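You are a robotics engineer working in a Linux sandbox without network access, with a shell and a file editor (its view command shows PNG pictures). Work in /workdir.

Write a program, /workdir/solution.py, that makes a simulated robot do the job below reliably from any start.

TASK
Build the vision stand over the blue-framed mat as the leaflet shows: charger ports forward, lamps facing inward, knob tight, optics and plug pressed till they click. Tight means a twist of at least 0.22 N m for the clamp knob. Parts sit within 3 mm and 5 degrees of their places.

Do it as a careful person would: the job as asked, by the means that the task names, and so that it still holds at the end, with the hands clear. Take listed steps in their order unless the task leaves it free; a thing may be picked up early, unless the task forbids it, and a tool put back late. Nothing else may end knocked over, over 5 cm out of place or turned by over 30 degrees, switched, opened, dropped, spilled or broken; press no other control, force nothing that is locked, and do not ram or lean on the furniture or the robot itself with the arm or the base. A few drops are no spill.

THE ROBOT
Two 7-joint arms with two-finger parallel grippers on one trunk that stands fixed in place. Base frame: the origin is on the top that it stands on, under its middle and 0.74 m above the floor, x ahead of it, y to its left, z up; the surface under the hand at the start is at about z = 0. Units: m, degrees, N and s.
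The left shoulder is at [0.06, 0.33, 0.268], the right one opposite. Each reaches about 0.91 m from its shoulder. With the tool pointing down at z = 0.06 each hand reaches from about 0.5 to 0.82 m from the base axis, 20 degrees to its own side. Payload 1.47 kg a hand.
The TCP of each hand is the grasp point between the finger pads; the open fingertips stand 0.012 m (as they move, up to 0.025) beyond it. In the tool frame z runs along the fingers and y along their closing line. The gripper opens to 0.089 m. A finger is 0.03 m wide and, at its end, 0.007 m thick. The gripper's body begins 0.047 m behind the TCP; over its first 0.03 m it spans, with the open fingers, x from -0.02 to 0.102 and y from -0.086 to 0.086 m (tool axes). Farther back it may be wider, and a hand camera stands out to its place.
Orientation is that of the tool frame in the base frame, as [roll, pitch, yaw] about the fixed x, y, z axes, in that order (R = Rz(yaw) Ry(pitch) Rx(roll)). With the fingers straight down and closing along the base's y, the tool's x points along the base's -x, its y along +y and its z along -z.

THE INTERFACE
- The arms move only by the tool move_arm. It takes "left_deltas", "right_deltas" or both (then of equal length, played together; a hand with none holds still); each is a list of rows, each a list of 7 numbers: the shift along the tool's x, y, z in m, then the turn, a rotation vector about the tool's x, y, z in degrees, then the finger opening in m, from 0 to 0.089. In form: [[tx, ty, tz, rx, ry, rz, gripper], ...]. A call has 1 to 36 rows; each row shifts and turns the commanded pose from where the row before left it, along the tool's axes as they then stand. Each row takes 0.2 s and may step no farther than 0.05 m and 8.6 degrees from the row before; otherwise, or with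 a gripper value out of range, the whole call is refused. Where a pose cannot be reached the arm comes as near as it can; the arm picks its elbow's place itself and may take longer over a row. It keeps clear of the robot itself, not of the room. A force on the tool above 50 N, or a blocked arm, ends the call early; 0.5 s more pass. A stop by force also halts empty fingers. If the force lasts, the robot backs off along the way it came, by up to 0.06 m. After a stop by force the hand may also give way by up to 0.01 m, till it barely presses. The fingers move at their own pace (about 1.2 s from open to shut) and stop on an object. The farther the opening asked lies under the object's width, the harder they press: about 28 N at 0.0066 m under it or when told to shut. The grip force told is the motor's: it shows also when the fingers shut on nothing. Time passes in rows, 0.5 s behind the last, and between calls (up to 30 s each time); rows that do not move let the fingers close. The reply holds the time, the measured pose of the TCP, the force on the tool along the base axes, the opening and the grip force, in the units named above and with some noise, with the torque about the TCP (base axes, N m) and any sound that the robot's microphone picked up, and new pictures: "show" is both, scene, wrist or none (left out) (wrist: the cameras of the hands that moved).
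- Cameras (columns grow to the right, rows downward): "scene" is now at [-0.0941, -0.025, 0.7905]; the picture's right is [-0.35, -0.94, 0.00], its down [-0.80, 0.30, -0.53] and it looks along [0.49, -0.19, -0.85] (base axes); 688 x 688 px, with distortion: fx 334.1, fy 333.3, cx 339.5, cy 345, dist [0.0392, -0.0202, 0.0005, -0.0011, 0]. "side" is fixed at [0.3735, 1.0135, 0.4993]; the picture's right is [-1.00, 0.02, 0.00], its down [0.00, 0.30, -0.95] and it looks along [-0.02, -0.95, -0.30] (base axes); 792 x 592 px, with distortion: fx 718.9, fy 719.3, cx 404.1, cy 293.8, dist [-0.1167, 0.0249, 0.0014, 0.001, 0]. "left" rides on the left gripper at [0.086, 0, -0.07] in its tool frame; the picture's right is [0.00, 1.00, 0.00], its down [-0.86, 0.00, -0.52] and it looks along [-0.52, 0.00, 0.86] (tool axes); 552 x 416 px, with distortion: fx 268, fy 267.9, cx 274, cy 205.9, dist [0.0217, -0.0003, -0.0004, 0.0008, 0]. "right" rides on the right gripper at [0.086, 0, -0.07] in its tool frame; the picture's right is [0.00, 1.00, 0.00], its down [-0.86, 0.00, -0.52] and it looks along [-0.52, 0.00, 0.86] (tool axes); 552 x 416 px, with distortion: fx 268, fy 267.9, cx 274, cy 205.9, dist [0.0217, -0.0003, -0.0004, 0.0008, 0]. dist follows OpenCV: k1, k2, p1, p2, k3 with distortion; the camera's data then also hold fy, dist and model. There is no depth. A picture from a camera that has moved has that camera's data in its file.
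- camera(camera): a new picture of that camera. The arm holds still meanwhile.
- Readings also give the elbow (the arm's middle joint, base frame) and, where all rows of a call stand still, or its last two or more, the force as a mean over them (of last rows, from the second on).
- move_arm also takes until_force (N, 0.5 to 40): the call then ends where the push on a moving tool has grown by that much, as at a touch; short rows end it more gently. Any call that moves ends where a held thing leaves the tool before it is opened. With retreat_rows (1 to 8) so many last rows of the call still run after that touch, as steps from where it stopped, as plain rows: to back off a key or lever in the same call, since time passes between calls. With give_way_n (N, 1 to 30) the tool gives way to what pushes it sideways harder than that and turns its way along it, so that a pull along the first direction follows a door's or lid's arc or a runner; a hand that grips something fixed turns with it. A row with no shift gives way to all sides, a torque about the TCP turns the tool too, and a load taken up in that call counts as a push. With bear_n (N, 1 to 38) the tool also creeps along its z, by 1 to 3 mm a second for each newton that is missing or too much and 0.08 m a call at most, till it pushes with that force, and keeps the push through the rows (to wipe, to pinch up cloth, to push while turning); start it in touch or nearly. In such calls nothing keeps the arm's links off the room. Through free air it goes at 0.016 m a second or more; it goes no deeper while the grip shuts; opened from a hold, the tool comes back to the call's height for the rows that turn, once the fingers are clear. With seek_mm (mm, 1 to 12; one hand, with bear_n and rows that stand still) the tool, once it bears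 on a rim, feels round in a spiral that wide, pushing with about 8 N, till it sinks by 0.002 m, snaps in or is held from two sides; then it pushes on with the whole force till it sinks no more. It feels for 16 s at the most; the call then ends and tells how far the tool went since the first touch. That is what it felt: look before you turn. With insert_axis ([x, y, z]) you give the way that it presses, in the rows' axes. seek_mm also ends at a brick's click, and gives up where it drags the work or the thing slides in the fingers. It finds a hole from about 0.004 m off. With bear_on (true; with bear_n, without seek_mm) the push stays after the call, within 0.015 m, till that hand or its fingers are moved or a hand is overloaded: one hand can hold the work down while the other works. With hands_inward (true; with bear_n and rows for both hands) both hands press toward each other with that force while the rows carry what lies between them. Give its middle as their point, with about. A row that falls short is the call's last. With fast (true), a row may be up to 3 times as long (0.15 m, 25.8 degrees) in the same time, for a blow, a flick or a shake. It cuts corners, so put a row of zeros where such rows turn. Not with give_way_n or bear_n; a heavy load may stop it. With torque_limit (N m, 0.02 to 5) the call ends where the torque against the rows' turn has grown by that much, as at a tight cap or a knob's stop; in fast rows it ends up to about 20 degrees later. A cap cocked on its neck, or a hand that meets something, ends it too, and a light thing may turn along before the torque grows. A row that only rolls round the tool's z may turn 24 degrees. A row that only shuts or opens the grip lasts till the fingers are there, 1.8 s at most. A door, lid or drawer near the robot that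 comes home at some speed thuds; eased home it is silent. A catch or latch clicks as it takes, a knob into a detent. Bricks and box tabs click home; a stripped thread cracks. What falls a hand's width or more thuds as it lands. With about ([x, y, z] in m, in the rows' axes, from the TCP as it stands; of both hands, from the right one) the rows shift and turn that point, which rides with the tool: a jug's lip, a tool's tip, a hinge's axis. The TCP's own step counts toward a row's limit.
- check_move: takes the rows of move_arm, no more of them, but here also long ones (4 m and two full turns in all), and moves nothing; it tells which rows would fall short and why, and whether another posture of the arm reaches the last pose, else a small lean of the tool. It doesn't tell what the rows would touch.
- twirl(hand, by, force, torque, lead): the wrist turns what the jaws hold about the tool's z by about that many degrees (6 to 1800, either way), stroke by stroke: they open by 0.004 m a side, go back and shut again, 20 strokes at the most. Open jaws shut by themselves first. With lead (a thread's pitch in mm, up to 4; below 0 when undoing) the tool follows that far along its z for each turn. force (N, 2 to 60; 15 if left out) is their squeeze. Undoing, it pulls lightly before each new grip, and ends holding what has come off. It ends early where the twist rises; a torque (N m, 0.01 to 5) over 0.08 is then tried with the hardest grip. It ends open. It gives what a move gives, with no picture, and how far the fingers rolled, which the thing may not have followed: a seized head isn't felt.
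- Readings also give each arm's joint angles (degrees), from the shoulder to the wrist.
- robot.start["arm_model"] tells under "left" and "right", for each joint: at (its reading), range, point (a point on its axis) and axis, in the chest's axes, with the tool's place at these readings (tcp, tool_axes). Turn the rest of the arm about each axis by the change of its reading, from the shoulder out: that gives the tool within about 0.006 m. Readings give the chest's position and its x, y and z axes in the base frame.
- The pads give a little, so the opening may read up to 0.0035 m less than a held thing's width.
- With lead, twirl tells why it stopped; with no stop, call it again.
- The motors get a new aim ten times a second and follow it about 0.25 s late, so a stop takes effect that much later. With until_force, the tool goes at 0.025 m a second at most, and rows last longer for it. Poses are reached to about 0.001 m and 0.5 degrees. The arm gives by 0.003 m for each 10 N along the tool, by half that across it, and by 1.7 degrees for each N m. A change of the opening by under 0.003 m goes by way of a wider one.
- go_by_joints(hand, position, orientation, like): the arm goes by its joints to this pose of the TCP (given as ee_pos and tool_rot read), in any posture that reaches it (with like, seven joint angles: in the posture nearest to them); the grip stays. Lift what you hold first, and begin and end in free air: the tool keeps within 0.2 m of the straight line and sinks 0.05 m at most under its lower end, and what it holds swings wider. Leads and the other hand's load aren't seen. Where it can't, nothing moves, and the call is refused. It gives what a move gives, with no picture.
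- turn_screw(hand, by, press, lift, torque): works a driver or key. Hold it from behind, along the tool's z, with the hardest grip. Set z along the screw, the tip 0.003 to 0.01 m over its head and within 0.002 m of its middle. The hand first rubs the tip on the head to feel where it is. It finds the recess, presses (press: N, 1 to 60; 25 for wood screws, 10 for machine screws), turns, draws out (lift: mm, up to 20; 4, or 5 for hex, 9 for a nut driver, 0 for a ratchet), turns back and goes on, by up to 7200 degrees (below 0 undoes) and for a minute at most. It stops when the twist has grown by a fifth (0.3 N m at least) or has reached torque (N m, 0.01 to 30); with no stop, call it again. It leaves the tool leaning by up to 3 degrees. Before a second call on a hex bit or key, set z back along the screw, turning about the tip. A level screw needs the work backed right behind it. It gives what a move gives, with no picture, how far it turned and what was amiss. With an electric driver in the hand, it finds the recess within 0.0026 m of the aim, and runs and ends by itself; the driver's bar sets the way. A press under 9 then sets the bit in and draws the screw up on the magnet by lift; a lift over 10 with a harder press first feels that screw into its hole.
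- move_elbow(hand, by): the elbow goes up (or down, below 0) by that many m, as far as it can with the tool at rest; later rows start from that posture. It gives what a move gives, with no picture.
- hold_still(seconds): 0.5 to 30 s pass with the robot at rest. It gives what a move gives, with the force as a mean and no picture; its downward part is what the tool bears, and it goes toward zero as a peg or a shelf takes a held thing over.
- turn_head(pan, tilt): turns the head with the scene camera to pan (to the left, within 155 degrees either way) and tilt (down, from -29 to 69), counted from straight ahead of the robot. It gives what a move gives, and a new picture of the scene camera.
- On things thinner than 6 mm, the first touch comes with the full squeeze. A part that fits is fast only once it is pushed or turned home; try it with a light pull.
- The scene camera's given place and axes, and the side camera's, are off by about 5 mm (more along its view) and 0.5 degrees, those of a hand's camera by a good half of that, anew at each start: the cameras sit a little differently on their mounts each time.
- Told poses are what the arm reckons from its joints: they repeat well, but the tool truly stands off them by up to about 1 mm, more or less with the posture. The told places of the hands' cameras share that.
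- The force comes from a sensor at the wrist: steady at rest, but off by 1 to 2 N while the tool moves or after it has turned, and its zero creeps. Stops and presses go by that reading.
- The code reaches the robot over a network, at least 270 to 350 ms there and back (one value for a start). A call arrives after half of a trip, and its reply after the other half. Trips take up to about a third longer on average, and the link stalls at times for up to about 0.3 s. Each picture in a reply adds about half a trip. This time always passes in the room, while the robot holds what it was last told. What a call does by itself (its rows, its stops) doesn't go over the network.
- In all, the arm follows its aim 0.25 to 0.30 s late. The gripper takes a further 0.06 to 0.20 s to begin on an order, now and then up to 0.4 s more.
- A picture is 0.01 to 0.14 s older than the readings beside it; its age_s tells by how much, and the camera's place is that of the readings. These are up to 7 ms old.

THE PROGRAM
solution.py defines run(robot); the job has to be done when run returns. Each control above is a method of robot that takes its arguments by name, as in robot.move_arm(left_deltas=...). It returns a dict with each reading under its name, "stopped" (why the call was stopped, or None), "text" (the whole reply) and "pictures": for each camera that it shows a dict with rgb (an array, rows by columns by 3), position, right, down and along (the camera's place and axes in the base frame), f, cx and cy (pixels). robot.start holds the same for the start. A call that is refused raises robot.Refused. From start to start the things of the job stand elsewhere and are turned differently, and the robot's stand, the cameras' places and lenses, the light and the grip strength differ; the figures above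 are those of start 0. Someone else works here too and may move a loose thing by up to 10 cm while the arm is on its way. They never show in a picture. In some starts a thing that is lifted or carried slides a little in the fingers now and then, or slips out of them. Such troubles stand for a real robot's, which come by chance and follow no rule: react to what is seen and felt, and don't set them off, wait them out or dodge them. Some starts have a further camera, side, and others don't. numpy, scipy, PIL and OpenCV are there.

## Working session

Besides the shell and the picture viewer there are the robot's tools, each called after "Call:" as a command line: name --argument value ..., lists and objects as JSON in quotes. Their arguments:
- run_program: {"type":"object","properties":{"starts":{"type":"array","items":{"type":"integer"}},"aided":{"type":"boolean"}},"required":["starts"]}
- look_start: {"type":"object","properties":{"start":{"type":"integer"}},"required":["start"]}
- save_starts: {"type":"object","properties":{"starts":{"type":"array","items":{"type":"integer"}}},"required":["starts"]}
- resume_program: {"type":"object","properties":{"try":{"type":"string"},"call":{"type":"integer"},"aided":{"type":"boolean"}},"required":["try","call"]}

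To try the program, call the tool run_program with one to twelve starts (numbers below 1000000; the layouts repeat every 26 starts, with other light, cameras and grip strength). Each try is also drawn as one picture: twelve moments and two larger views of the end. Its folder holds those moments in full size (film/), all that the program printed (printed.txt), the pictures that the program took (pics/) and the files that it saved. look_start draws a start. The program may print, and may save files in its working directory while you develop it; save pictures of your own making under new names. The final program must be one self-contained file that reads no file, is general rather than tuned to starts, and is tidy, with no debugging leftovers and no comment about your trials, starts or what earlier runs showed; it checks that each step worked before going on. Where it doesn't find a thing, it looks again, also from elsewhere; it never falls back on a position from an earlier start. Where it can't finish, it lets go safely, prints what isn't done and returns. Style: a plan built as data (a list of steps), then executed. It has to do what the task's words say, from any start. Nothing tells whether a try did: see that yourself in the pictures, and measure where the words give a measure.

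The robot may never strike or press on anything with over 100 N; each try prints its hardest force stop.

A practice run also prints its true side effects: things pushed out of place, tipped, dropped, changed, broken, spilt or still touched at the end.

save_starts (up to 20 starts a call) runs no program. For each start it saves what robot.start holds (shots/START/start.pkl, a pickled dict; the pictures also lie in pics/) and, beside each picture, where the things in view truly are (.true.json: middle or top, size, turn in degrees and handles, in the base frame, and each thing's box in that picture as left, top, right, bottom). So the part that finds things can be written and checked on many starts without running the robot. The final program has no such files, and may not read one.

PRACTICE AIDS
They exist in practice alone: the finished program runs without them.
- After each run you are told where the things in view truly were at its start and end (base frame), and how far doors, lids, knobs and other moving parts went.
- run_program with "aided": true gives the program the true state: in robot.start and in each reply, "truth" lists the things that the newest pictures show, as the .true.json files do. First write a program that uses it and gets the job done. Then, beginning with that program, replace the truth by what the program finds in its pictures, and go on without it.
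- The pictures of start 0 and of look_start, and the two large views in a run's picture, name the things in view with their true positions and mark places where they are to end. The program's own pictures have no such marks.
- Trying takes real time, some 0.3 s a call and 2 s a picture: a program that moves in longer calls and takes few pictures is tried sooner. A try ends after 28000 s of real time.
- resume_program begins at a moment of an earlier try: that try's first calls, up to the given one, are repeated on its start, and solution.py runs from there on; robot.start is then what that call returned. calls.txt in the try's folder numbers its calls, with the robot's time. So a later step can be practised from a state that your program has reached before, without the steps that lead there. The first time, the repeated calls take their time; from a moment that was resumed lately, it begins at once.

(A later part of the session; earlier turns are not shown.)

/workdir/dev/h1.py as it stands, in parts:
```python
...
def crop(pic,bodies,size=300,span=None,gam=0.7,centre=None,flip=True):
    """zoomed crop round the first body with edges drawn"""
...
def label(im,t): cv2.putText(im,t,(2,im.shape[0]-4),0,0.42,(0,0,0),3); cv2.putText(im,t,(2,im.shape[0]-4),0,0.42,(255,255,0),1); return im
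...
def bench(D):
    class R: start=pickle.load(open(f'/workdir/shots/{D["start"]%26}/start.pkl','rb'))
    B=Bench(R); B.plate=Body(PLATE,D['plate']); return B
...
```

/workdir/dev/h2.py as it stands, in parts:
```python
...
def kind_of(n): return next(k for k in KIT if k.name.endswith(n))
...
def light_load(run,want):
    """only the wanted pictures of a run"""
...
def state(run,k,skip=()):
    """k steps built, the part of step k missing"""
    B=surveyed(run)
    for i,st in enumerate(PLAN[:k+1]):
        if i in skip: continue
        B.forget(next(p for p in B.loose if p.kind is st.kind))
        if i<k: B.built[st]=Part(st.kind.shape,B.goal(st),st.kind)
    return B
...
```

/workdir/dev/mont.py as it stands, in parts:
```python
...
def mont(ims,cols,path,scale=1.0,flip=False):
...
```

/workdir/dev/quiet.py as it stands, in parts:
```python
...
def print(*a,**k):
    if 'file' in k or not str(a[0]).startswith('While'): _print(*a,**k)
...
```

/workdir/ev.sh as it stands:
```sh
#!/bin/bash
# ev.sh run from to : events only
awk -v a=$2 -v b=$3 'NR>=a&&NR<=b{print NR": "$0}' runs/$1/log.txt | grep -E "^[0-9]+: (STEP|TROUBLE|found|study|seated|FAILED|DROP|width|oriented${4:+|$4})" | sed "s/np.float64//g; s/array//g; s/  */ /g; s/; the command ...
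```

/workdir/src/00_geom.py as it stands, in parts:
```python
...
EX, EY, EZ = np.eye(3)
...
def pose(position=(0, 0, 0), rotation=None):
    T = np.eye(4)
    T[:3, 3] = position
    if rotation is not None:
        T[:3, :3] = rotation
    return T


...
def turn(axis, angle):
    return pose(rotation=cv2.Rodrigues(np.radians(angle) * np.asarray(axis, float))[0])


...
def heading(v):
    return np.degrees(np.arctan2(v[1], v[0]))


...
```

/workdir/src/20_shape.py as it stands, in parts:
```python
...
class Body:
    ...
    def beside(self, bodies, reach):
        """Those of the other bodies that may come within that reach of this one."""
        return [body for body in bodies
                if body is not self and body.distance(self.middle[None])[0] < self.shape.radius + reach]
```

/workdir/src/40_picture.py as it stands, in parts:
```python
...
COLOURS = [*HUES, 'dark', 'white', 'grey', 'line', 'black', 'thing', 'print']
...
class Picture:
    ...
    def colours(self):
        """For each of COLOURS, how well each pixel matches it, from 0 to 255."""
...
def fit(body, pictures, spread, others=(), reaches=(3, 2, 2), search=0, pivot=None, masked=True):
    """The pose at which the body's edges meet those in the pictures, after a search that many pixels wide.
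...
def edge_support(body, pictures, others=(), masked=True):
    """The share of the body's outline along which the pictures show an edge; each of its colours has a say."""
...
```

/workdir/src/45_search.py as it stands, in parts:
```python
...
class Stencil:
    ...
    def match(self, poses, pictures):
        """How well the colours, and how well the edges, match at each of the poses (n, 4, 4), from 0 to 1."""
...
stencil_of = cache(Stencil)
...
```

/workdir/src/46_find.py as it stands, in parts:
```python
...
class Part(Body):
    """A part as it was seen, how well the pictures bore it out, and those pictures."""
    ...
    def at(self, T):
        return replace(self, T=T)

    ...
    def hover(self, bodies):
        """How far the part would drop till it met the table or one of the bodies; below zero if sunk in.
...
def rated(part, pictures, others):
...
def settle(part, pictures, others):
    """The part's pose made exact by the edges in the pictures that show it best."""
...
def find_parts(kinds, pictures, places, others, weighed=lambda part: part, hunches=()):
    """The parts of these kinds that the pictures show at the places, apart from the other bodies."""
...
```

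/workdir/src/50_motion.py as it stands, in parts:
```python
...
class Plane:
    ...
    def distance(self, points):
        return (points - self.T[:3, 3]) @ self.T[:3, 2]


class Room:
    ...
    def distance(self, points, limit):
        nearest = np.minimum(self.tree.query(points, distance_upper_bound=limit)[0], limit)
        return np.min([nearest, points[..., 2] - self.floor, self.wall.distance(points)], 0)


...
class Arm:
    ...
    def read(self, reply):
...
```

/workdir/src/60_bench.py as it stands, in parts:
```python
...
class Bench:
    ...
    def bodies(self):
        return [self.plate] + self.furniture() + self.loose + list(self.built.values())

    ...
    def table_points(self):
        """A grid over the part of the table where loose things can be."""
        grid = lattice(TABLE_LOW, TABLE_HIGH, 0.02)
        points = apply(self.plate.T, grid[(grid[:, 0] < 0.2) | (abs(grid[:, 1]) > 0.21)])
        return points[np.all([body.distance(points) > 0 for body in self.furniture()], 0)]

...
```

```bash
cd /workdir && export OMP_NUM_THREADS=1 OPENBLAS_NUM_THREADS=1 && cat > /tmp/a.py <<'E'
exec(open('dev/h2.py').read())
D,P=light_load('032_start25',range(18,28))
ims=[label(crop(p,[],240,0.04,centre=np.array([.319,.024,.008])),str(i)) for i,p in P.items()]
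mont(ims,5,'/tmp/m.png')
E
python3 /tmp/a.py; ./ev.sh 032_start57 1 9999 | head -60
```

```text
91: found 18 [('column', (0.74), ([ 364., -297., 85.]), 0), ('clamp knob', (0.73), ([464., 206., 11.]), 0), ('part nest', (0.69), ([ 188., -284., 8.]), 0), ('camera', (0.67), ([122., -18., 1
92: STEP black peg 1.3 right 0 Grasp 0 30 [0. 0. 6.] Seat 0.0 0 0 MB305
108: TROUBLE the black peg is not where it was
130: found 4 [('black peg', (0.5), ([184., 133., 8.]), 90), ('radio plug', (0.2), ([250., 77., 20.]), 90)]
143: study black peg 4 [(0.53), (0.52)] [0. 2.41] 90 [184.85 131.66 7.85] ('TRUE', [0.184, 0.132, 0.008], 167.0, 90, [-0.002, 0.018])
144: STEP black peg 21.6 right 0 Pinch 0 170.025 [-2.5 0. 4. ] Spare None 90 90 MB396
160: width 0.4
187: study black peg 4 [(0.23), (0.52)] [0.01 1.02] 91 [ 92.25 108.19 7.34] ('TRUE', [0.092, 0.108, 0.008], -13.0, 90, [-0.003, 0.019])
188: STEP black peg 14.7 right 0 Grasp -90 180 [0. 0. 4.] Spare None 91 90 MB466
205: width -0.4
234: study black peg 4 [(0.59), (0.61)] [0. 0.9] 90 [166.24 50.82 7.89] ('TRUE', [0.166, 0.051, 0.008], -14.0, 90, [-0.003, 0.019])
235: STEP black peg 12.5 right 0 Grasp 60 315 [-2.5 0. 0. ] Seat 0.007 90 0 MB481
253: width -0.4
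274: seated [ 2.12 -0.93 -1.54 0.02 0. -0. ] 0.53 True [ 397.88 -116.4 19.08] ('TRUE', [0.395, -0.115, 0.026], -79.0, 11, [0.009, 0.043]) 
275: STEP yellow peg 0.7 left 0 Grasp 0 30 [0. 0. 6.] Seat 0.0 0 0 MB477
291: width 0.0
310: seated [ 0.2 -0.05 -1.66 0.01 -0.03 0. ] 0.74 True [397.77 7.18 19.46] ('TRUE', [0.397, 0.007, 0.019], 53.0, 0, [0.004, 0.034]) 
324: study green peg 4 [(0.38), (0.41)] [0. 1.1] 90 [259.33 73.82 6.38] ('TRUE', [0.258, 0.074, 0.008], -1.0, 90, [-0.002, 0.017])
325: STEP radio plug 13.2 left 0 Grasp 60 15 [-7.5 0. 0. ] Spare None 90 0 MB457
337: width -11.0
338: TROUBLE the fingers missed the radio plug
341: STEP green peg 26.6 right 0 Grasp -90 180 [5. 0. 4.] Spare None 90 90 MB440
357: width -0.4
388: study green peg 4 [(0.53), (0.55)] [0. 0.86] 91 [126.14 90.03 7.39] ('TRUE', [0.126, 0.09, 0.008], -4.0, 90, [-0.003, 0.019])
389: STEP green peg 15.0 right 0 Grasp 90 0 [0. 0. 4.] Spare None 91 90 MB459
408: width -0.4
454: study green peg 4 [(0.55), (0.54)] [0. 0.8] 89 [185.46 30.19 7.26] ('TRUE', [0.185, 0.03, 0.008], -140.0, 90, [-0.003, 0.019])
455: STEP green peg 10.4 right 0 Grasp -45 300 [ 5. 0. -2.] Seat 0.007 89 0 MB465
466: width -0.4
486: seated [-0.63 0.22 -0.73 -0.01 -0. 0. ] 0.76 True [ 272.88 -115.12 19.25] ('TRUE', [0.273, -0.117, 0.019], 62.0, 0, [0.004, 0.034]) 
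502: study red peg 4 [(0.55), (0.55)] [0. 2.87] 89 [227.63 207.21 7.27] ('TRUE', [0.226, 0.208, 0.008], -59.0, 90, [-0.001, 0.017])
503: STEP red peg 23.3 right 0 Pinch 0 120.015 [-7.5 0. 4. ] Spare None 89 90 MB464
517: TROUBLE the red peg lies otherwise than it seemed to
519: STEP red peg 17.9 right 0 Grasp 75 0 [-5. 0. 2.] Spare None 89 90 MB461
531: width -0.4
562: study red peg 4 [(0.52), (0.52)] [0. 0.61] 90 [146.08 229.79 7.95] ('TRUE', [0.145, 0.23, 0.008], -14.0, 90, [-0.002, 0.017])
563: STEP red peg 9.7 left 0 Grasp -45 45 [ 5. 0. -2.] Seat 0.007 90 0 MB472
576: width -0.4
599: seated [-0.66 -0.27 -0.62 0. -0.03 0. ] 0.83 True [273.68 7. 18.57] ('TRUE', [0.273, 0.007, 0.019], 123.0, 0, [0.004, 0.034]) 
616: oriented [237, 171, 179, 95]
617: study part nest 4 [(0.73)] [0. 0.04] 0 [ 187.59 -283.7 7.65] ('TRUE', [0.187, -0.284, 0.008], 87.0, 0, [0.0, 0.016])
618: STEP part nest 5.1 left 0 Grasp -15 180 [ 0. 0. -2.] Seat -0.0 0 0 MB455
629: oriented [314, 213, 227, 128]
634: oriented [375, 241, 238, 130]
638: width 0.0
658: seated [-0.27 -0.16 -0.96 -0.03 -0.2 -0.1 ] 0.84 True [336.11 -55.32 24.51] ('TRUE', [0.335, -0.055, 0.024], 90.0, 0, [0.016, 0.032]) 
674: oriented [576, 266, 456, 267, 327, 184, 359, 213]
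675: study charger 4 [(0.75)] [0. 0.3] 0 [ 134.16 -191.39 15.18] ('TRUE', [0.134, -0.192, 0.015], -111.0, 0, [0.0, 0.03])
676: STEP charger 1.0 left 0 Grasp -15 270 [0. 0. 0.] Seat 0.0 0 0 MB470
686: oriented [675, 305, 525, 306, 402, 234, 429, 261]
691: oriented [678, 354, 547, 358, 426, 275, 449, 291]
695: width 0.2
713: seated [ 0.32 0.28 -0.82 0.21 -0.01 -0.18] 0.77 True [336.5 -55.41 39.31] ('TRUE', [0.336, -0.055, 0.039], -90.0, 0, [0.024, 0.054]) 
729: oriented [226, 35]
730: study side lamp 4 [(0.63)] [0. 0.74] 0 [ 225.18 -153.87 31.72] ('TRUE', [0.225, -0.155, 0.032], 96.0, 0, [0.0, 0.064])
731: STEP side lamp 0.6 left 0 Grasp 0 270 [ 0. 0. 10.] Seat 0.0 0 0 MB470
741: oriented [298, 44]
746: oriented [356, 55]
750: width 0.0
769: seated [-0.01 -1.36 -2.3 -0.11 0.04 0.12] 0.84 True [335.8 37.55 35.9 ] ('TRUE', [0.335, 0.038, 0.036], -90.0, 0, [0.004, 0.068]) 
```

View /tmp/m.png

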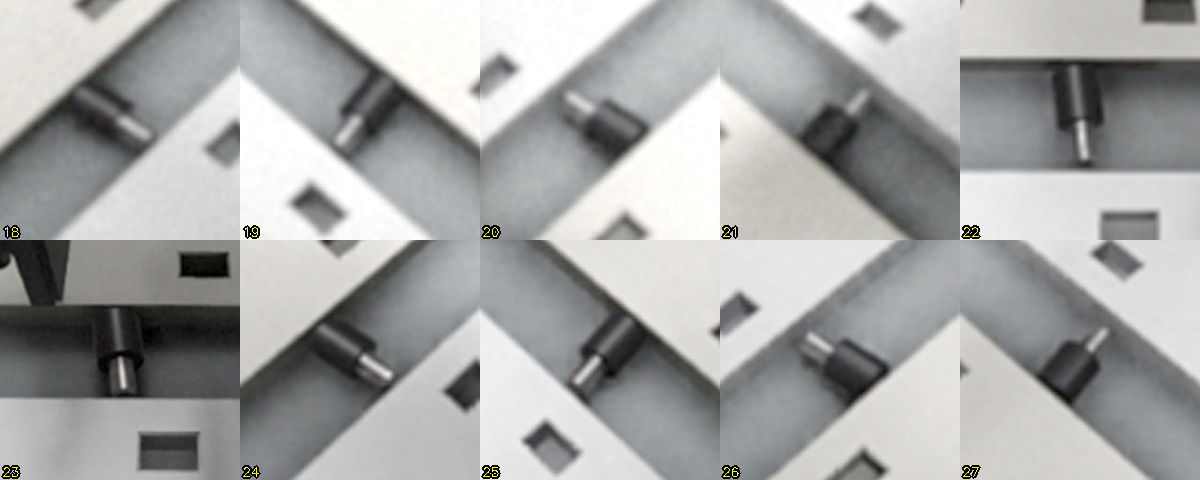

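```bash
cd /workdir && cat src/40_picture.py
```

```text
# ---------------------------------------------------------------- pictures

HUES = {'red': (-12, 7), 'orange': (13, 28), 'brass': (31, 47), 'yellow': (39, 58),
        'green': (105, 145), 'blue': (210, 245), 'purple': (260, 290)}
COLOURS = [*HUES, 'dark', 'white', 'grey', 'line', 'black', 'thing', 'print']
GAMMA, WHITE = 2.2, 65000


def ramp(value, zero, one):
    return np.clip((value - zero) / (one - zero), 0, 1)


def camera_pose(data):
    axes = np.array([data['right'], data['down'], data['along']]).T
    return pose(data['position'], Rotation.from_matrix(axes).as_matrix())


@dataclass(eq=False)
class Mount:
    """How far a camera truly sits from its told place, in its own axes."""
    error: np.ndarray = field(default_factory=pose)


class Picture:
    """An undistorted picture, with its camera and the pieces of the robot that may block it."""

    def __init__(self, data, mount, spheres=np.zeros((0, 4)), fingers=None):
        self.K = np.array([[data['f'], 0, data['cx']], [0, data.get('fy', data['f']), data['cy']], [0, 0, 1]])
        self.size = data['rgb'].shape[1::-1]
        lookup = cv2.initUndistortRectifyMap(self.K, np.array(data.get('dist', [0] * 5), float), None,
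                                             self.K, self.size, cv2.CV_32FC1)
        self.rgb = cv2.remap(np.asarray(data['rgb'], np.uint8), *lookup, cv2.INTER_CUBIC,
                             borderMode=cv2.BORDER_REPLICATE)
        self.told = camera_pose(data)
        self.mount, self.spheres, self.fingers = mount, spheres, fingers

    @property
    def T(self):
        return self.told @ self.mount.error

    @property
    def eye(self):
        return self.T[:3, 3]

    def project(self, points, T=np.eye(4)):
        """Pixels of points that are given in the frame T."""
        seen = apply(inverse(self.T) @ T, points) @ self.K.T
        return seen[..., :2] / np.maximum(seen[..., 2:], 1e-6)

    def rays(self, pixels):
        return unit(np.insert(pixels, 2, 1.0, -1) @ np.linalg.inv(self.K).T) @ self.T[:3, :3].T

    def within(self, pixels, border=3):
        return np.all((pixels > border) & (pixels < np.array(self.size) - 1 - border), -1)

    def pixel_size(self, point):
        return np.linalg.norm(point - self.eye) / self.K[0, 0]

    @staticmethod
    def sample(image, pixels):
        """The image's values at an array (rows, columns, 2) of pixels."""
        return cv2.remap(image, np.clip(pixels, -9, 9999).astype(np.float32), None, cv2.INTER_LINEAR)

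    @cached_property
    def open_view(self):
        """1 where no piece of the robot is in the way, else 0."""
        cell = 4
        pixels = np.stack(np.meshgrid(*(np.arange(0, n, cell) + 1.5 for n in self.size)), -1)
        rays = self.rays(pixels.reshape(-1, 2))
        way, radius = self.spheres[:, :3] - self.eye, self.spheres[:, 3] + 2 * MM
        ahead = rays @ way.T
        blocked = np.any((ahead > 0) & (np.sum(way ** 2, 1) - ahead ** 2 < radius ** 2), 1)
        if self.fingers:
            blocked |= self.fingers.hides(self.eye + 0.2 * rays, self.eye, 1.5 * MM)
        clear = (~blocked).reshape(pixels.shape[:2]).astype(np.uint8)
        return cv2.resize(clear, None, fx=cell, fy=cell, interpolation=cv2.INTER_NEAREST)

    def shows(self, points, bodies=(), masked=True):
        """Which of the points lie in the picture, hidden neither by the robot nor by the bodies.

        Unless masked, points that lie in front of the fingers count as well.
        """
        pixels = self.project(points)
        seen = self.within(pixels)
        columns, rows = pixels[seen].astype(int).T
        seen[seen] = self.open_view[rows, columns] > 0 if masked else ~self.fingers.hides(points[seen], self.eye, MM)
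        for body in bodies:
            if seen.any():
                seen[seen] = ~body.hides(points[seen], self.eye, -0.7 * MM)
        return seen

    def smooth(self):
        return cv2.GaussianBlur(self.rgb.astype(np.float32), (0, 0), 0.7)

    @cached_property
    def light(self):
        """The picture in linear light, in which a blurred edge keeps its place."""
        return cv2.GaussianBlur(WHITE * (self.rgb / np.float32(255)) ** GAMMA, (0, 0), 0.6).astype(np.uint16)

    @cached_property
    def colours(self):
        """For each of COLOURS, how well each pixel matches it, from 0 to 255."""
        rgb = self.smooth()
        value = rgb.max(2)
        plain = (np.ptp(rgb, axis=2) < 0.2 * value) & (value > 50) & (value < 240) & (self.open_view > 0)
        sample = rgb[plain][::7] if plain.sum() > 500 else np.full((1, 3), 150.0)
        rgb = (rgb / np.median(sample / sample.mean(1, keepdims=True), 0)).astype(np.float32)
        value = rgb.max(2)
        hue = cv2.cvtColor(rgb, cv2.COLOR_RGB2HSV)[..., 0]
        vivid = ramp(np.ptp(rgb, axis=2) / (value + 20), 0.18, 0.34)
        maps = [vivid * ramp(abs(wrap(hue - (a + b) / 2)) - (b - a) / 2, 4, 0) for a, b in HUES.values()]
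        usual = cv2.medianBlur(np.where(plain, value, np.median(sample)).clip(1, 255).astype(np.uint8), 101)

        def window(reach):
            return 2 * int(reach * self.K[0, 0] * max(-self.T[2, 2], 0.6) / max(self.eye[2], 0.1)) + 1

        def around(operation, reach):
            return cv2.morphologyEx(value, operation, np.ones((window(reach),) * 2, np.uint8)) + 1

        dark = ramp(value / np.minimum(usual, around(cv2.MORPH_CLOSE, 0.04)), 0.68, 0.5)
        white = ramp(value / np.maximum(usual, around(cv2.MORPH_OPEN, 0.04)), 1.08, 1.22)
        line = ramp(value / around(cv2.MORPH_CLOSE, 0.008), 0.85, 0.7)
        black = dark * ramp(value / around(cv2.MORPH_CLOSE, 0.015), 0.75, 0.55)
        maps += [(1 - vivid) * share for share in (dark, white, 1 - 0.8 * dark, line, black)]
        green = self.smooth()[..., 1]
        marks = abs(green - cv2.medianBlur(np.uint8(green + 0.5), window(0.009))) / (green + 80)
        return np.array([np.uint8(255 * share) for share in maps + [np.maximum(vivid, black), ramp(marks, 0.008, 0.025)]])

    @cached_property
    def grain(self):
        """Which way the edges run near each pixel, as a complex number at twice their angle."""
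        rgb = self.smooth()
        dx, dy = (cv2.Sobel(rgb, cv2.CV_32F, *order) / 4 for order in ((1, 0), (0, 1)))
        squares = np.sum((dy - 1j * dx) ** 2, 2) / (rgb.max(2) + 25) ** 2
        return ndimage.gaussian_filter(squares, 0.9) / (ndimage.gaussian_filter(abs(squares), 0.9) + 0.006)

    def edges_along(self, pixels, normals, reach):
        """Search along each normal in half pixels: how far off the edge at each step is, and its contrast."""
        steps = np.arange(-reach - 1.5, reach + 1.51, 0.5)
        line = pixels[:, None] + steps[:, None] * normals[:, None]
        left, middle, right = (self.sample(self.light, line + k * (normals @ [[0, 1], [-1, 0]])[:, None]) / WHITE
                               for k in (-1, 0, 1))
        profile = (left + middle + right) / 3
        slope = np.linalg.norm(profile[:, 4:] - profile[:, :-4], axis=2)
        before, here, after = slope[:, :-2], slope[:, 1:-1], slope[:, 2:]
        aligned = ramp(np.linalg.norm(right - left, axis=2)[:, 3:-3] / (here + 1e-6), 0.8, 0.4)
        shown = profile ** (1 / GAMMA)
        contrast = np.linalg.norm(shown[:, 5:-1] - shown[:, 1:-5], axis=2) / (shown[:, 3:-3].max(2) + 0.1)
        bend = np.minimum(before - 2 * here + after, -1e-9)
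        return (steps[3:-3] + np.clip(0.25 * (before - after) / bend, -0.25, 0.25),
                contrast * aligned * (here >= before) * (here > after))


# ---------------------------------------------------------------- fitting shapes to edges

class Match:
    """A body's edge points, paired with the nearest edges in one picture."""

    def __init__(self, body, picture, reach, others=(), masked=True):
        points, tangents, bounding, colours = body.shape.edges(apply(inverse(body.T), picture.eye))
        pixels = picture.project(points, body.T)
        along = picture.project(points + MM * tangents, body.T) - pixels
        seen = picture.shows(apply(body.T, points), others, masked)
        self.picture, self.points, self.bounding, self.colours = picture, points[seen], bounding[seen], colours[seen]
        self.pixels, self.normals = pixels[seen], unit(along[seen]) @ [[0, -1], [1, 0]]
        self.length = np.minimum(np.linalg.norm(along[seen], axis=1) * body.shape.spacing / MM, 4) / 4
        self.length *= np.where(self.bounding, 1, 0.5)
        offsets = contrasts = np.zeros((0, 1))
        if seen.any():
            offsets, contrasts = picture.edges_along(self.pixels, self.normals, reach)
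        best = np.arange(len(offsets)), np.argmax(np.sqrt(contrasts) * np.exp(-0.7 * (offsets / reach) ** 2), 1)
        self.offset, self.contrast = offsets[best], contrasts[best]
        self.weights = self.length * ramp(self.contrast, 0.05, 0.35)
        self.strengths = self.length[:, None] * ramp(contrasts, 0.04, 0.4)

    def travel(self, T):
        """By how many pixels each point moves along its normal if the body goes to T."""
        return np.sum((self.picture.project(self.points, T) - self.pixels) * self.normals, 1)

    def misses(self, T):
        """By how many pixels each point misses its edge if the body stands at T."""
        return self.travel(T) - self.offset


def slopes(function, x):
    first = function(x)
    return first, np.array([(function(x + 1e-5 * way) - first) / 1e-5 for way in np.eye(len(x))]).T


def solve(misses, weights, start, spread, tolerance):
    """Robust least squares, with each unknown drawn toward zero within its spread."""
    x, spread = np.array(start, float), np.array(spread, float)
    first, J = slopes(misses, x)
    change = np.zeros(len(x))
    for _ in range(8):
        w = weights / (1 + ((first + J @ change) / tolerance) ** 2) ** 2
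        change = -np.linalg.solve(J.T * w @ J + np.diag(spread ** -2), J.T * w @ first + x / spread ** 2)
    return x + change


def sweep(travel, strengths, spread):
    """The small step, of many that are tried, that lays the points on the strongest edges."""
    _, J = slopes(travel, np.zeros(len(spread)))
    random, best = np.random.default_rng(0), np.zeros((1, len(spread)))
    for scale, blur in ((1, 3), (0.4, 2), (0.15, 1.5)):
        table = ndimage.gaussian_filter1d(np.pad(strengths, ((0, 0), (9, 9))), blur)
        steps = np.r_[best, random.choice(best, 300) + scale * spread * random.normal(size=(300, len(spread)))]
        columns = np.clip(2 * J @ steps.T + table.shape[1] / 2, 0, table.shape[1] - 1).astype(int)
        scores = np.take_along_axis(table, columns, 1).sum(0) * (1 - 0.02 * np.sum((steps / spread) ** 2, 1))
        best = steps[np.argsort(-scores, kind='stable')[:6]]
    return best[0]


def fit(body, pictures, spread, others=(), reaches=(3, 2, 2), search=0, pivot=None, masked=True):
    """The pose at which the body's edges meet those in the pictures, after a search that many pixels wide.

    The spread tells how far it may go: mm along, then degrees about, each axis of the pivot, by default its middle.
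    """
    spread = np.r_[np.array(spread[:3]) * MM, np.radians(spread[3:])] + 1e-9
    pivot = pose(body.middle) if pivot is None else pivot

    def moved(x):
        return pivot @ nudge(x) @ inverse(pivot) @ body.T

    x = np.zeros(6)
    if search:
        matches = [Match(body, picture, search, others, masked) for picture in pictures]
        x = sweep(lambda x: np.concatenate([m.travel(moved(x)) for m in matches]),
                  np.vstack([m.strengths.reshape(-1, 4 * search + 1) for m in matches]), spread)
    for reach in reaches:
        matches = [Match(Body(body.shape, moved(x)), picture, reach, others, masked) for picture in pictures]
        x = solve(lambda x: np.concatenate([m.misses(moved(x)) for m in matches]),
                  np.concatenate([m.weights for m in matches]), x, spread, 0.6 * reach)
    return moved(x)


def edge_hits(body, pictures, others, masked=True):
    """The pieces of the body's edges in all pictures: length, whether of its outline, colour, whether it shows."""
    pieces = []
    for picture in pictures:
        match, near = Match(body, picture, 3, others, masked), max(1, 0.8 * MM / picture.pixel_size(body.middle))
        pieces.append((match.length, match.bounding, match.colours,
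                       ramp(abs(match.offset), near + 1, near) * ramp(match.contrast, 0.04, 0.16)))
    return map(np.concatenate, zip(*pieces))


def edge_support(body, pictures, others=(), masked=True):
    """The share of the body's outline along which the pictures show an edge; each of its colours has a say."""
    length, bounding, colours, found = edge_hits(body, pictures, others, masked)
    groups = length * bounding * (colours == np.unique(colours)[:, None])
    say = groups.sum(1) ** 0.7
    shares = (groups @ found + 1) / (groups.sum(1) + 2)
    return np.exp((say @ np.log(shares) - 1) / (say.sum() + 0.3))
```

```bash
cd /workdir && export OMP_NUM_THREADS=1 OPENBLAS_NUM_THREADS=1 && cat > /tmp/a.py <<'E'
exec(open('dev/h2.py').read())
D,P=light_load('032_start25',range(0,28))
B=bench(D); k=kind_of('black peg')
print(B.plate.T)
pics=[P[i] for i in range(18,22)]
oth=B.bodies()
for yaw in (-90,90):
    T=pose((.319,.024,.008))@turn(EZ,yaw)@turn(EY,90)@pose(-k.shape.middle)
    p=Part(k.shape,T,k)
    p=p.at(fit(p,pics,(2,2,1,3,3,9),oth,search=8))
    print(yaw,p.middle*1e3,stencil_of(p.shape).match(p.T[None],pics),edge_support(p,pics,oth),p.hover(oth),[-b.distance(p.cloud).min() for b in p.beside(oth,0)],rated(p,pics,oth).rating, settle(p,pics,oth).rating)
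    if yaw==90: q=p
ims=[label(crop(x,[q,oth[0],oth[1]],300,0.05),str(i)) for i,x in enumerate(pics)]
ims+=[label(crop(P[i],[oth[1]],300,0.15),str(i)) for i in (18,20,22,1)]
mont(ims,4,'/tmp/m.png')
E
python3 /tmp/a.py
```

```text
[[ 1.   -0.    0.    0.33]
 [ 0.    1.   -0.   -0.1 ]
 [-0.    0.    1.    0.02]
 [ 0.    0.    0.    1.  ]]
-90 [321.09  20.96   8.07] (array([0.25]), array([0.4])) 0.37220200173584816 -8.299262406621412e-05 [np.float64(0.0007394428976294177)] 0.18564424090098108 0.1795405274165564
90 [317.65  26.01   8.08] (array([0.37]), array([0.47])) 0.4808365513805983 1.3961312300008605e-05 [np.float64(-0.00158241433295096)] 0.2926821747768373 0.28068897253078245
```

View /tmp/m.png

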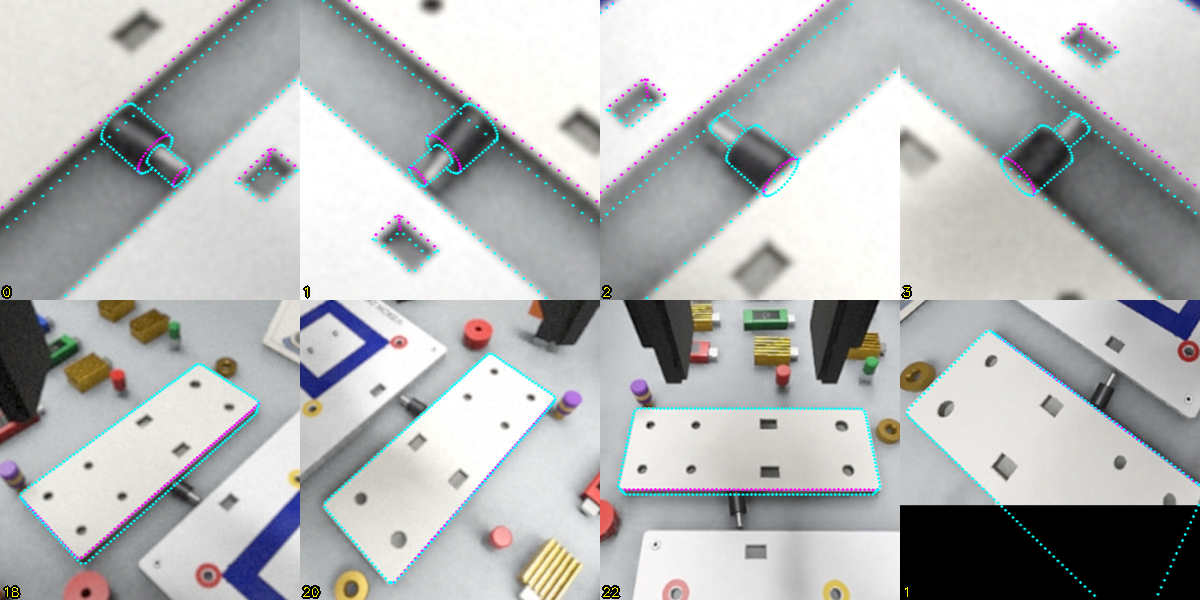

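```bash
cd /workdir && export OMP_NUM_THREADS=1 OPENBLAS_NUM_THREADS=1 && cat > /tmp/a.py <<'E'
exec(open('dev/h2.py').read())
run='032_start25'
B=state(run,0); k=kind_of('black peg')
D,P=light_load(run,range(18,28))
oth=B.bodies(); tp=np.array([.319,.024,.008])
_s=settle
def settle(part,pics,others):
    o=_s(part,pics,others); print('   settle',part.middle*1e3,round(part.tilt),'->',o.middle*1e3,round(o.tilt),round(heading(o.T[:,2])),round(o.rating,2),stencil_of(o.shape).match(o.T[None],list(o.pictures))[0],round(edge_support(o,o.pictures,others),2)); return o
_c=colour_spots
def colour_spots(*a):
    o=_c(*a); print(' spots',np.round(o[:10]*1e3).astype(int).tolist()); return o
for ids in (range(18,22),range(24,28)):
    pics=[P[i] for i in ids]
    places=B.table_points(); places=places[np.linalg.norm((places-tp)[:,:2],axis=1)<.16]
    f=find_parts([k],pics,places,oth); print([(p.middle*1e3,p.rating) for p in f])
ims=[]
for i in (18,20,24,26):
    p=P[i]; ims.append(crop(p,[],300,0.04,centre=tp))
for c in ('black','grey'):
  for i in (18,20,24,26):
    p=P[i]; rgb=p.rgb; p.colours; p.rgb=np.repeat(p.colours[COLOURS.index(c)][...,None],3,2); ims.append(crop(p,[],300,0.04,centre=tp,gam=1)); p.rgb=rgb
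mont(ims,4,'/tmp/m.png')
E
python3 /tmp/a.py
```

```text
Traceback (most recent call last):
  File "/tmp/a.py", line 3, in <module>
    B=state(run,0); k=kind_of('black peg')
  File "<string>", line 70, in state
StopIteration
```

View /tmp/m.png

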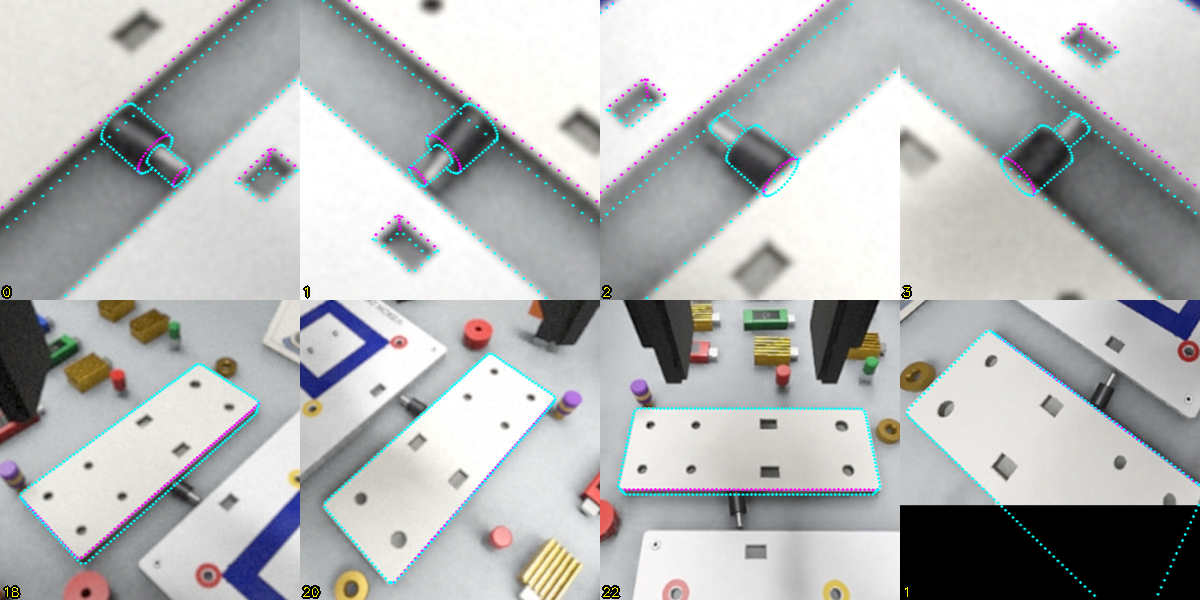

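```bash
cd /workdir && export OMP_NUM_THREADS=1 OPENBLAS_NUM_THREADS=1 && sed -i 's/B=state(run,0)/B=surveyed(run)/' /tmp/a.py && python3 /tmp/a.py
```

```text
 spots [[431, -86, 22], [326, 28, 22], [272, 28, 22], [290, 28, 22], [158, 70, 22], [392, 37, 22], [182, -80, 22], [173, -77, 22], [209, -89, 22], [419, 28, 22]]
 spots [[332, 22, 38], [296, 22, 38], [308, 22, 38], [308, 31, 38], [401, 22, 38], [431, -86, 38], [389, 22, 38], [293, 31, 38], [278, 31, 38], [248, 31, 38]]
 spots [[374, 165, 54], [386, 156, 54], [377, 195, 54], [212, 114, 54]]
 spots [[433, -86, 86], [460, -86, 86], [430, -116, 86], [436, -125, 86], [430, -53, 86], [412, -65, 86], [154, 100, 86], [157, 88, 86], [451, -65, 86]]
   settle [432.48 -84.38  72.05] 0 -> [433.71 -85.3   71.98] 0 -82 0.17 [0.35] 0.3
   settle [432.83 -86.6   68.35] 0 -> [432.78 -84.8   63.33] 0 -83 0.02 [0.38] 0.41
 spots [[320, 31, 8], [440, -95, 8], [209, -104, 8], [149, 64, 8], [386, 40, 8], [281, 34, 8], [188, -92, 8], [431, 34, 8], [428, 43, 8], [227, 34, 8]]
 spots [[431, -86, 24], [326, 25, 24], [272, 28, 24], [290, 28, 24], [158, 70, 24], [392, 37, 24], [389, 28, 24], [182, -77, 24], [362, 28, 24], [206, -83, 24]]
 spots [[245, 144, 40], [215, 123, 40], [371, 165, 40], [383, 159, 40], [245, 129, 40]]
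 spots [[436, -95, 72], [154, 85, 72], [133, 28, 72]]
   settle [319.16  24.05   8.11] 94 -> [317.64  26.33   8.02] 90 89 0.3 [0.4] 0.47
   settle [319.03  23.55   8.35] 91 -> [319.12  26.18   7.95] 90 104 0.29 [0.41] 0.45
   settle [330.37  35.3    8.97] 91 -> [332.07  36.17  15.85] 90 -165 0.33 [0.62] 0.42
   settle [329.06  36.2   13.56] 112 -> [331.71  36.28  15.51] 90 -165 0.33 [0.63] 0.41
   settle [318.27  39.12  12.34] 110 -> [317.75  39.51  11.28] 107 -88 0.09 [0.71] 0.24
[(array([332.07,  36.17,  15.85]), np.float64(0.33413727611681765))]
 spots [[431, -89, 22], [326, 28, 22], [149, 67, 22], [302, 22, 22], [158, 70, 22], [338, -14, 22], [329, -14, 22], [350, 115, 22], [344, 103, 22], [182, -77, 22]]
 spots [[332, 28, 38], [323, 22, 38], [434, -86, 38], [296, 22, 38], [377, 22, 38], [389, 22, 38], [161, 64, 38], [260, 22, 38], [152, 73, 38], [251, 31, 38]]
 spots [[383, 195, 54], [377, 183, 54], [221, 111, 54], [389, 156, 54], [377, 165, 54]]
 spots [[436, -86, 86], [403, -83, 86], [469, -86, 86], [412, -65, 86], [436, -116, 86], [415, -104, 86], [412, -95, 86], [163, 94, 86], [451, -62, 86]]
   settle [435.75 -84.21  69.05] 0 -> [435.05 -85.08  71.81] 0 -64 0.16 [0.37] 0.27
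 spots [[320, 28, 8], [440, -95, 8], [209, -104, 8], [155, 61, 8], [146, 64, 8], [278, 34, 8], [191, -95, 8], [350, 109, 8], [347, 121, 8], [347, 64, 8]]
 spots [[326, 25, 24], [431, -89, 24], [302, 22, 24], [149, 67, 24], [158, 70, 24], [185, -77, 24], [209, -86, 24], [416, 25, 24], [353, 112, 24], [239, 34, 24]]
 spots [[380, 195, 40], [248, 141, 40], [371, 186, 40], [386, 159, 40], [374, 162, 40]]
 spots [[436, -98, 72], [160, 88, 72], [160, 31, 72]]
   settle [ 433.86 -104.28   65.7 ] 73 -> [ 432.37 -101.33   63.73] 90 87 0.25 [0.33] 0.43
   settle [351.48 113.54  20.37] 134 -> [351.7  115.31  20.7 ] 141 -172 0.0 [0.58] 0.23
   settle [ 434.87 -103.81   64.91] 69 -> [ 432.37 -101.33   63.69] 90 87 0.25 [0.32] 0.44
   settle [343.14 112.85  20.31] 128 -> [342.49 115.37  20.98] 144 -10 0.0 [0.59] 0.28
   settle [432.43 -90.17  70.62] 89 -> [432.85 -89.32  62.9 ] 90 -90 0.17 [0.4] 0.28
[(array([ 432.37, -101.33,   63.73]), np.float64(0.25090572805915645))]
```

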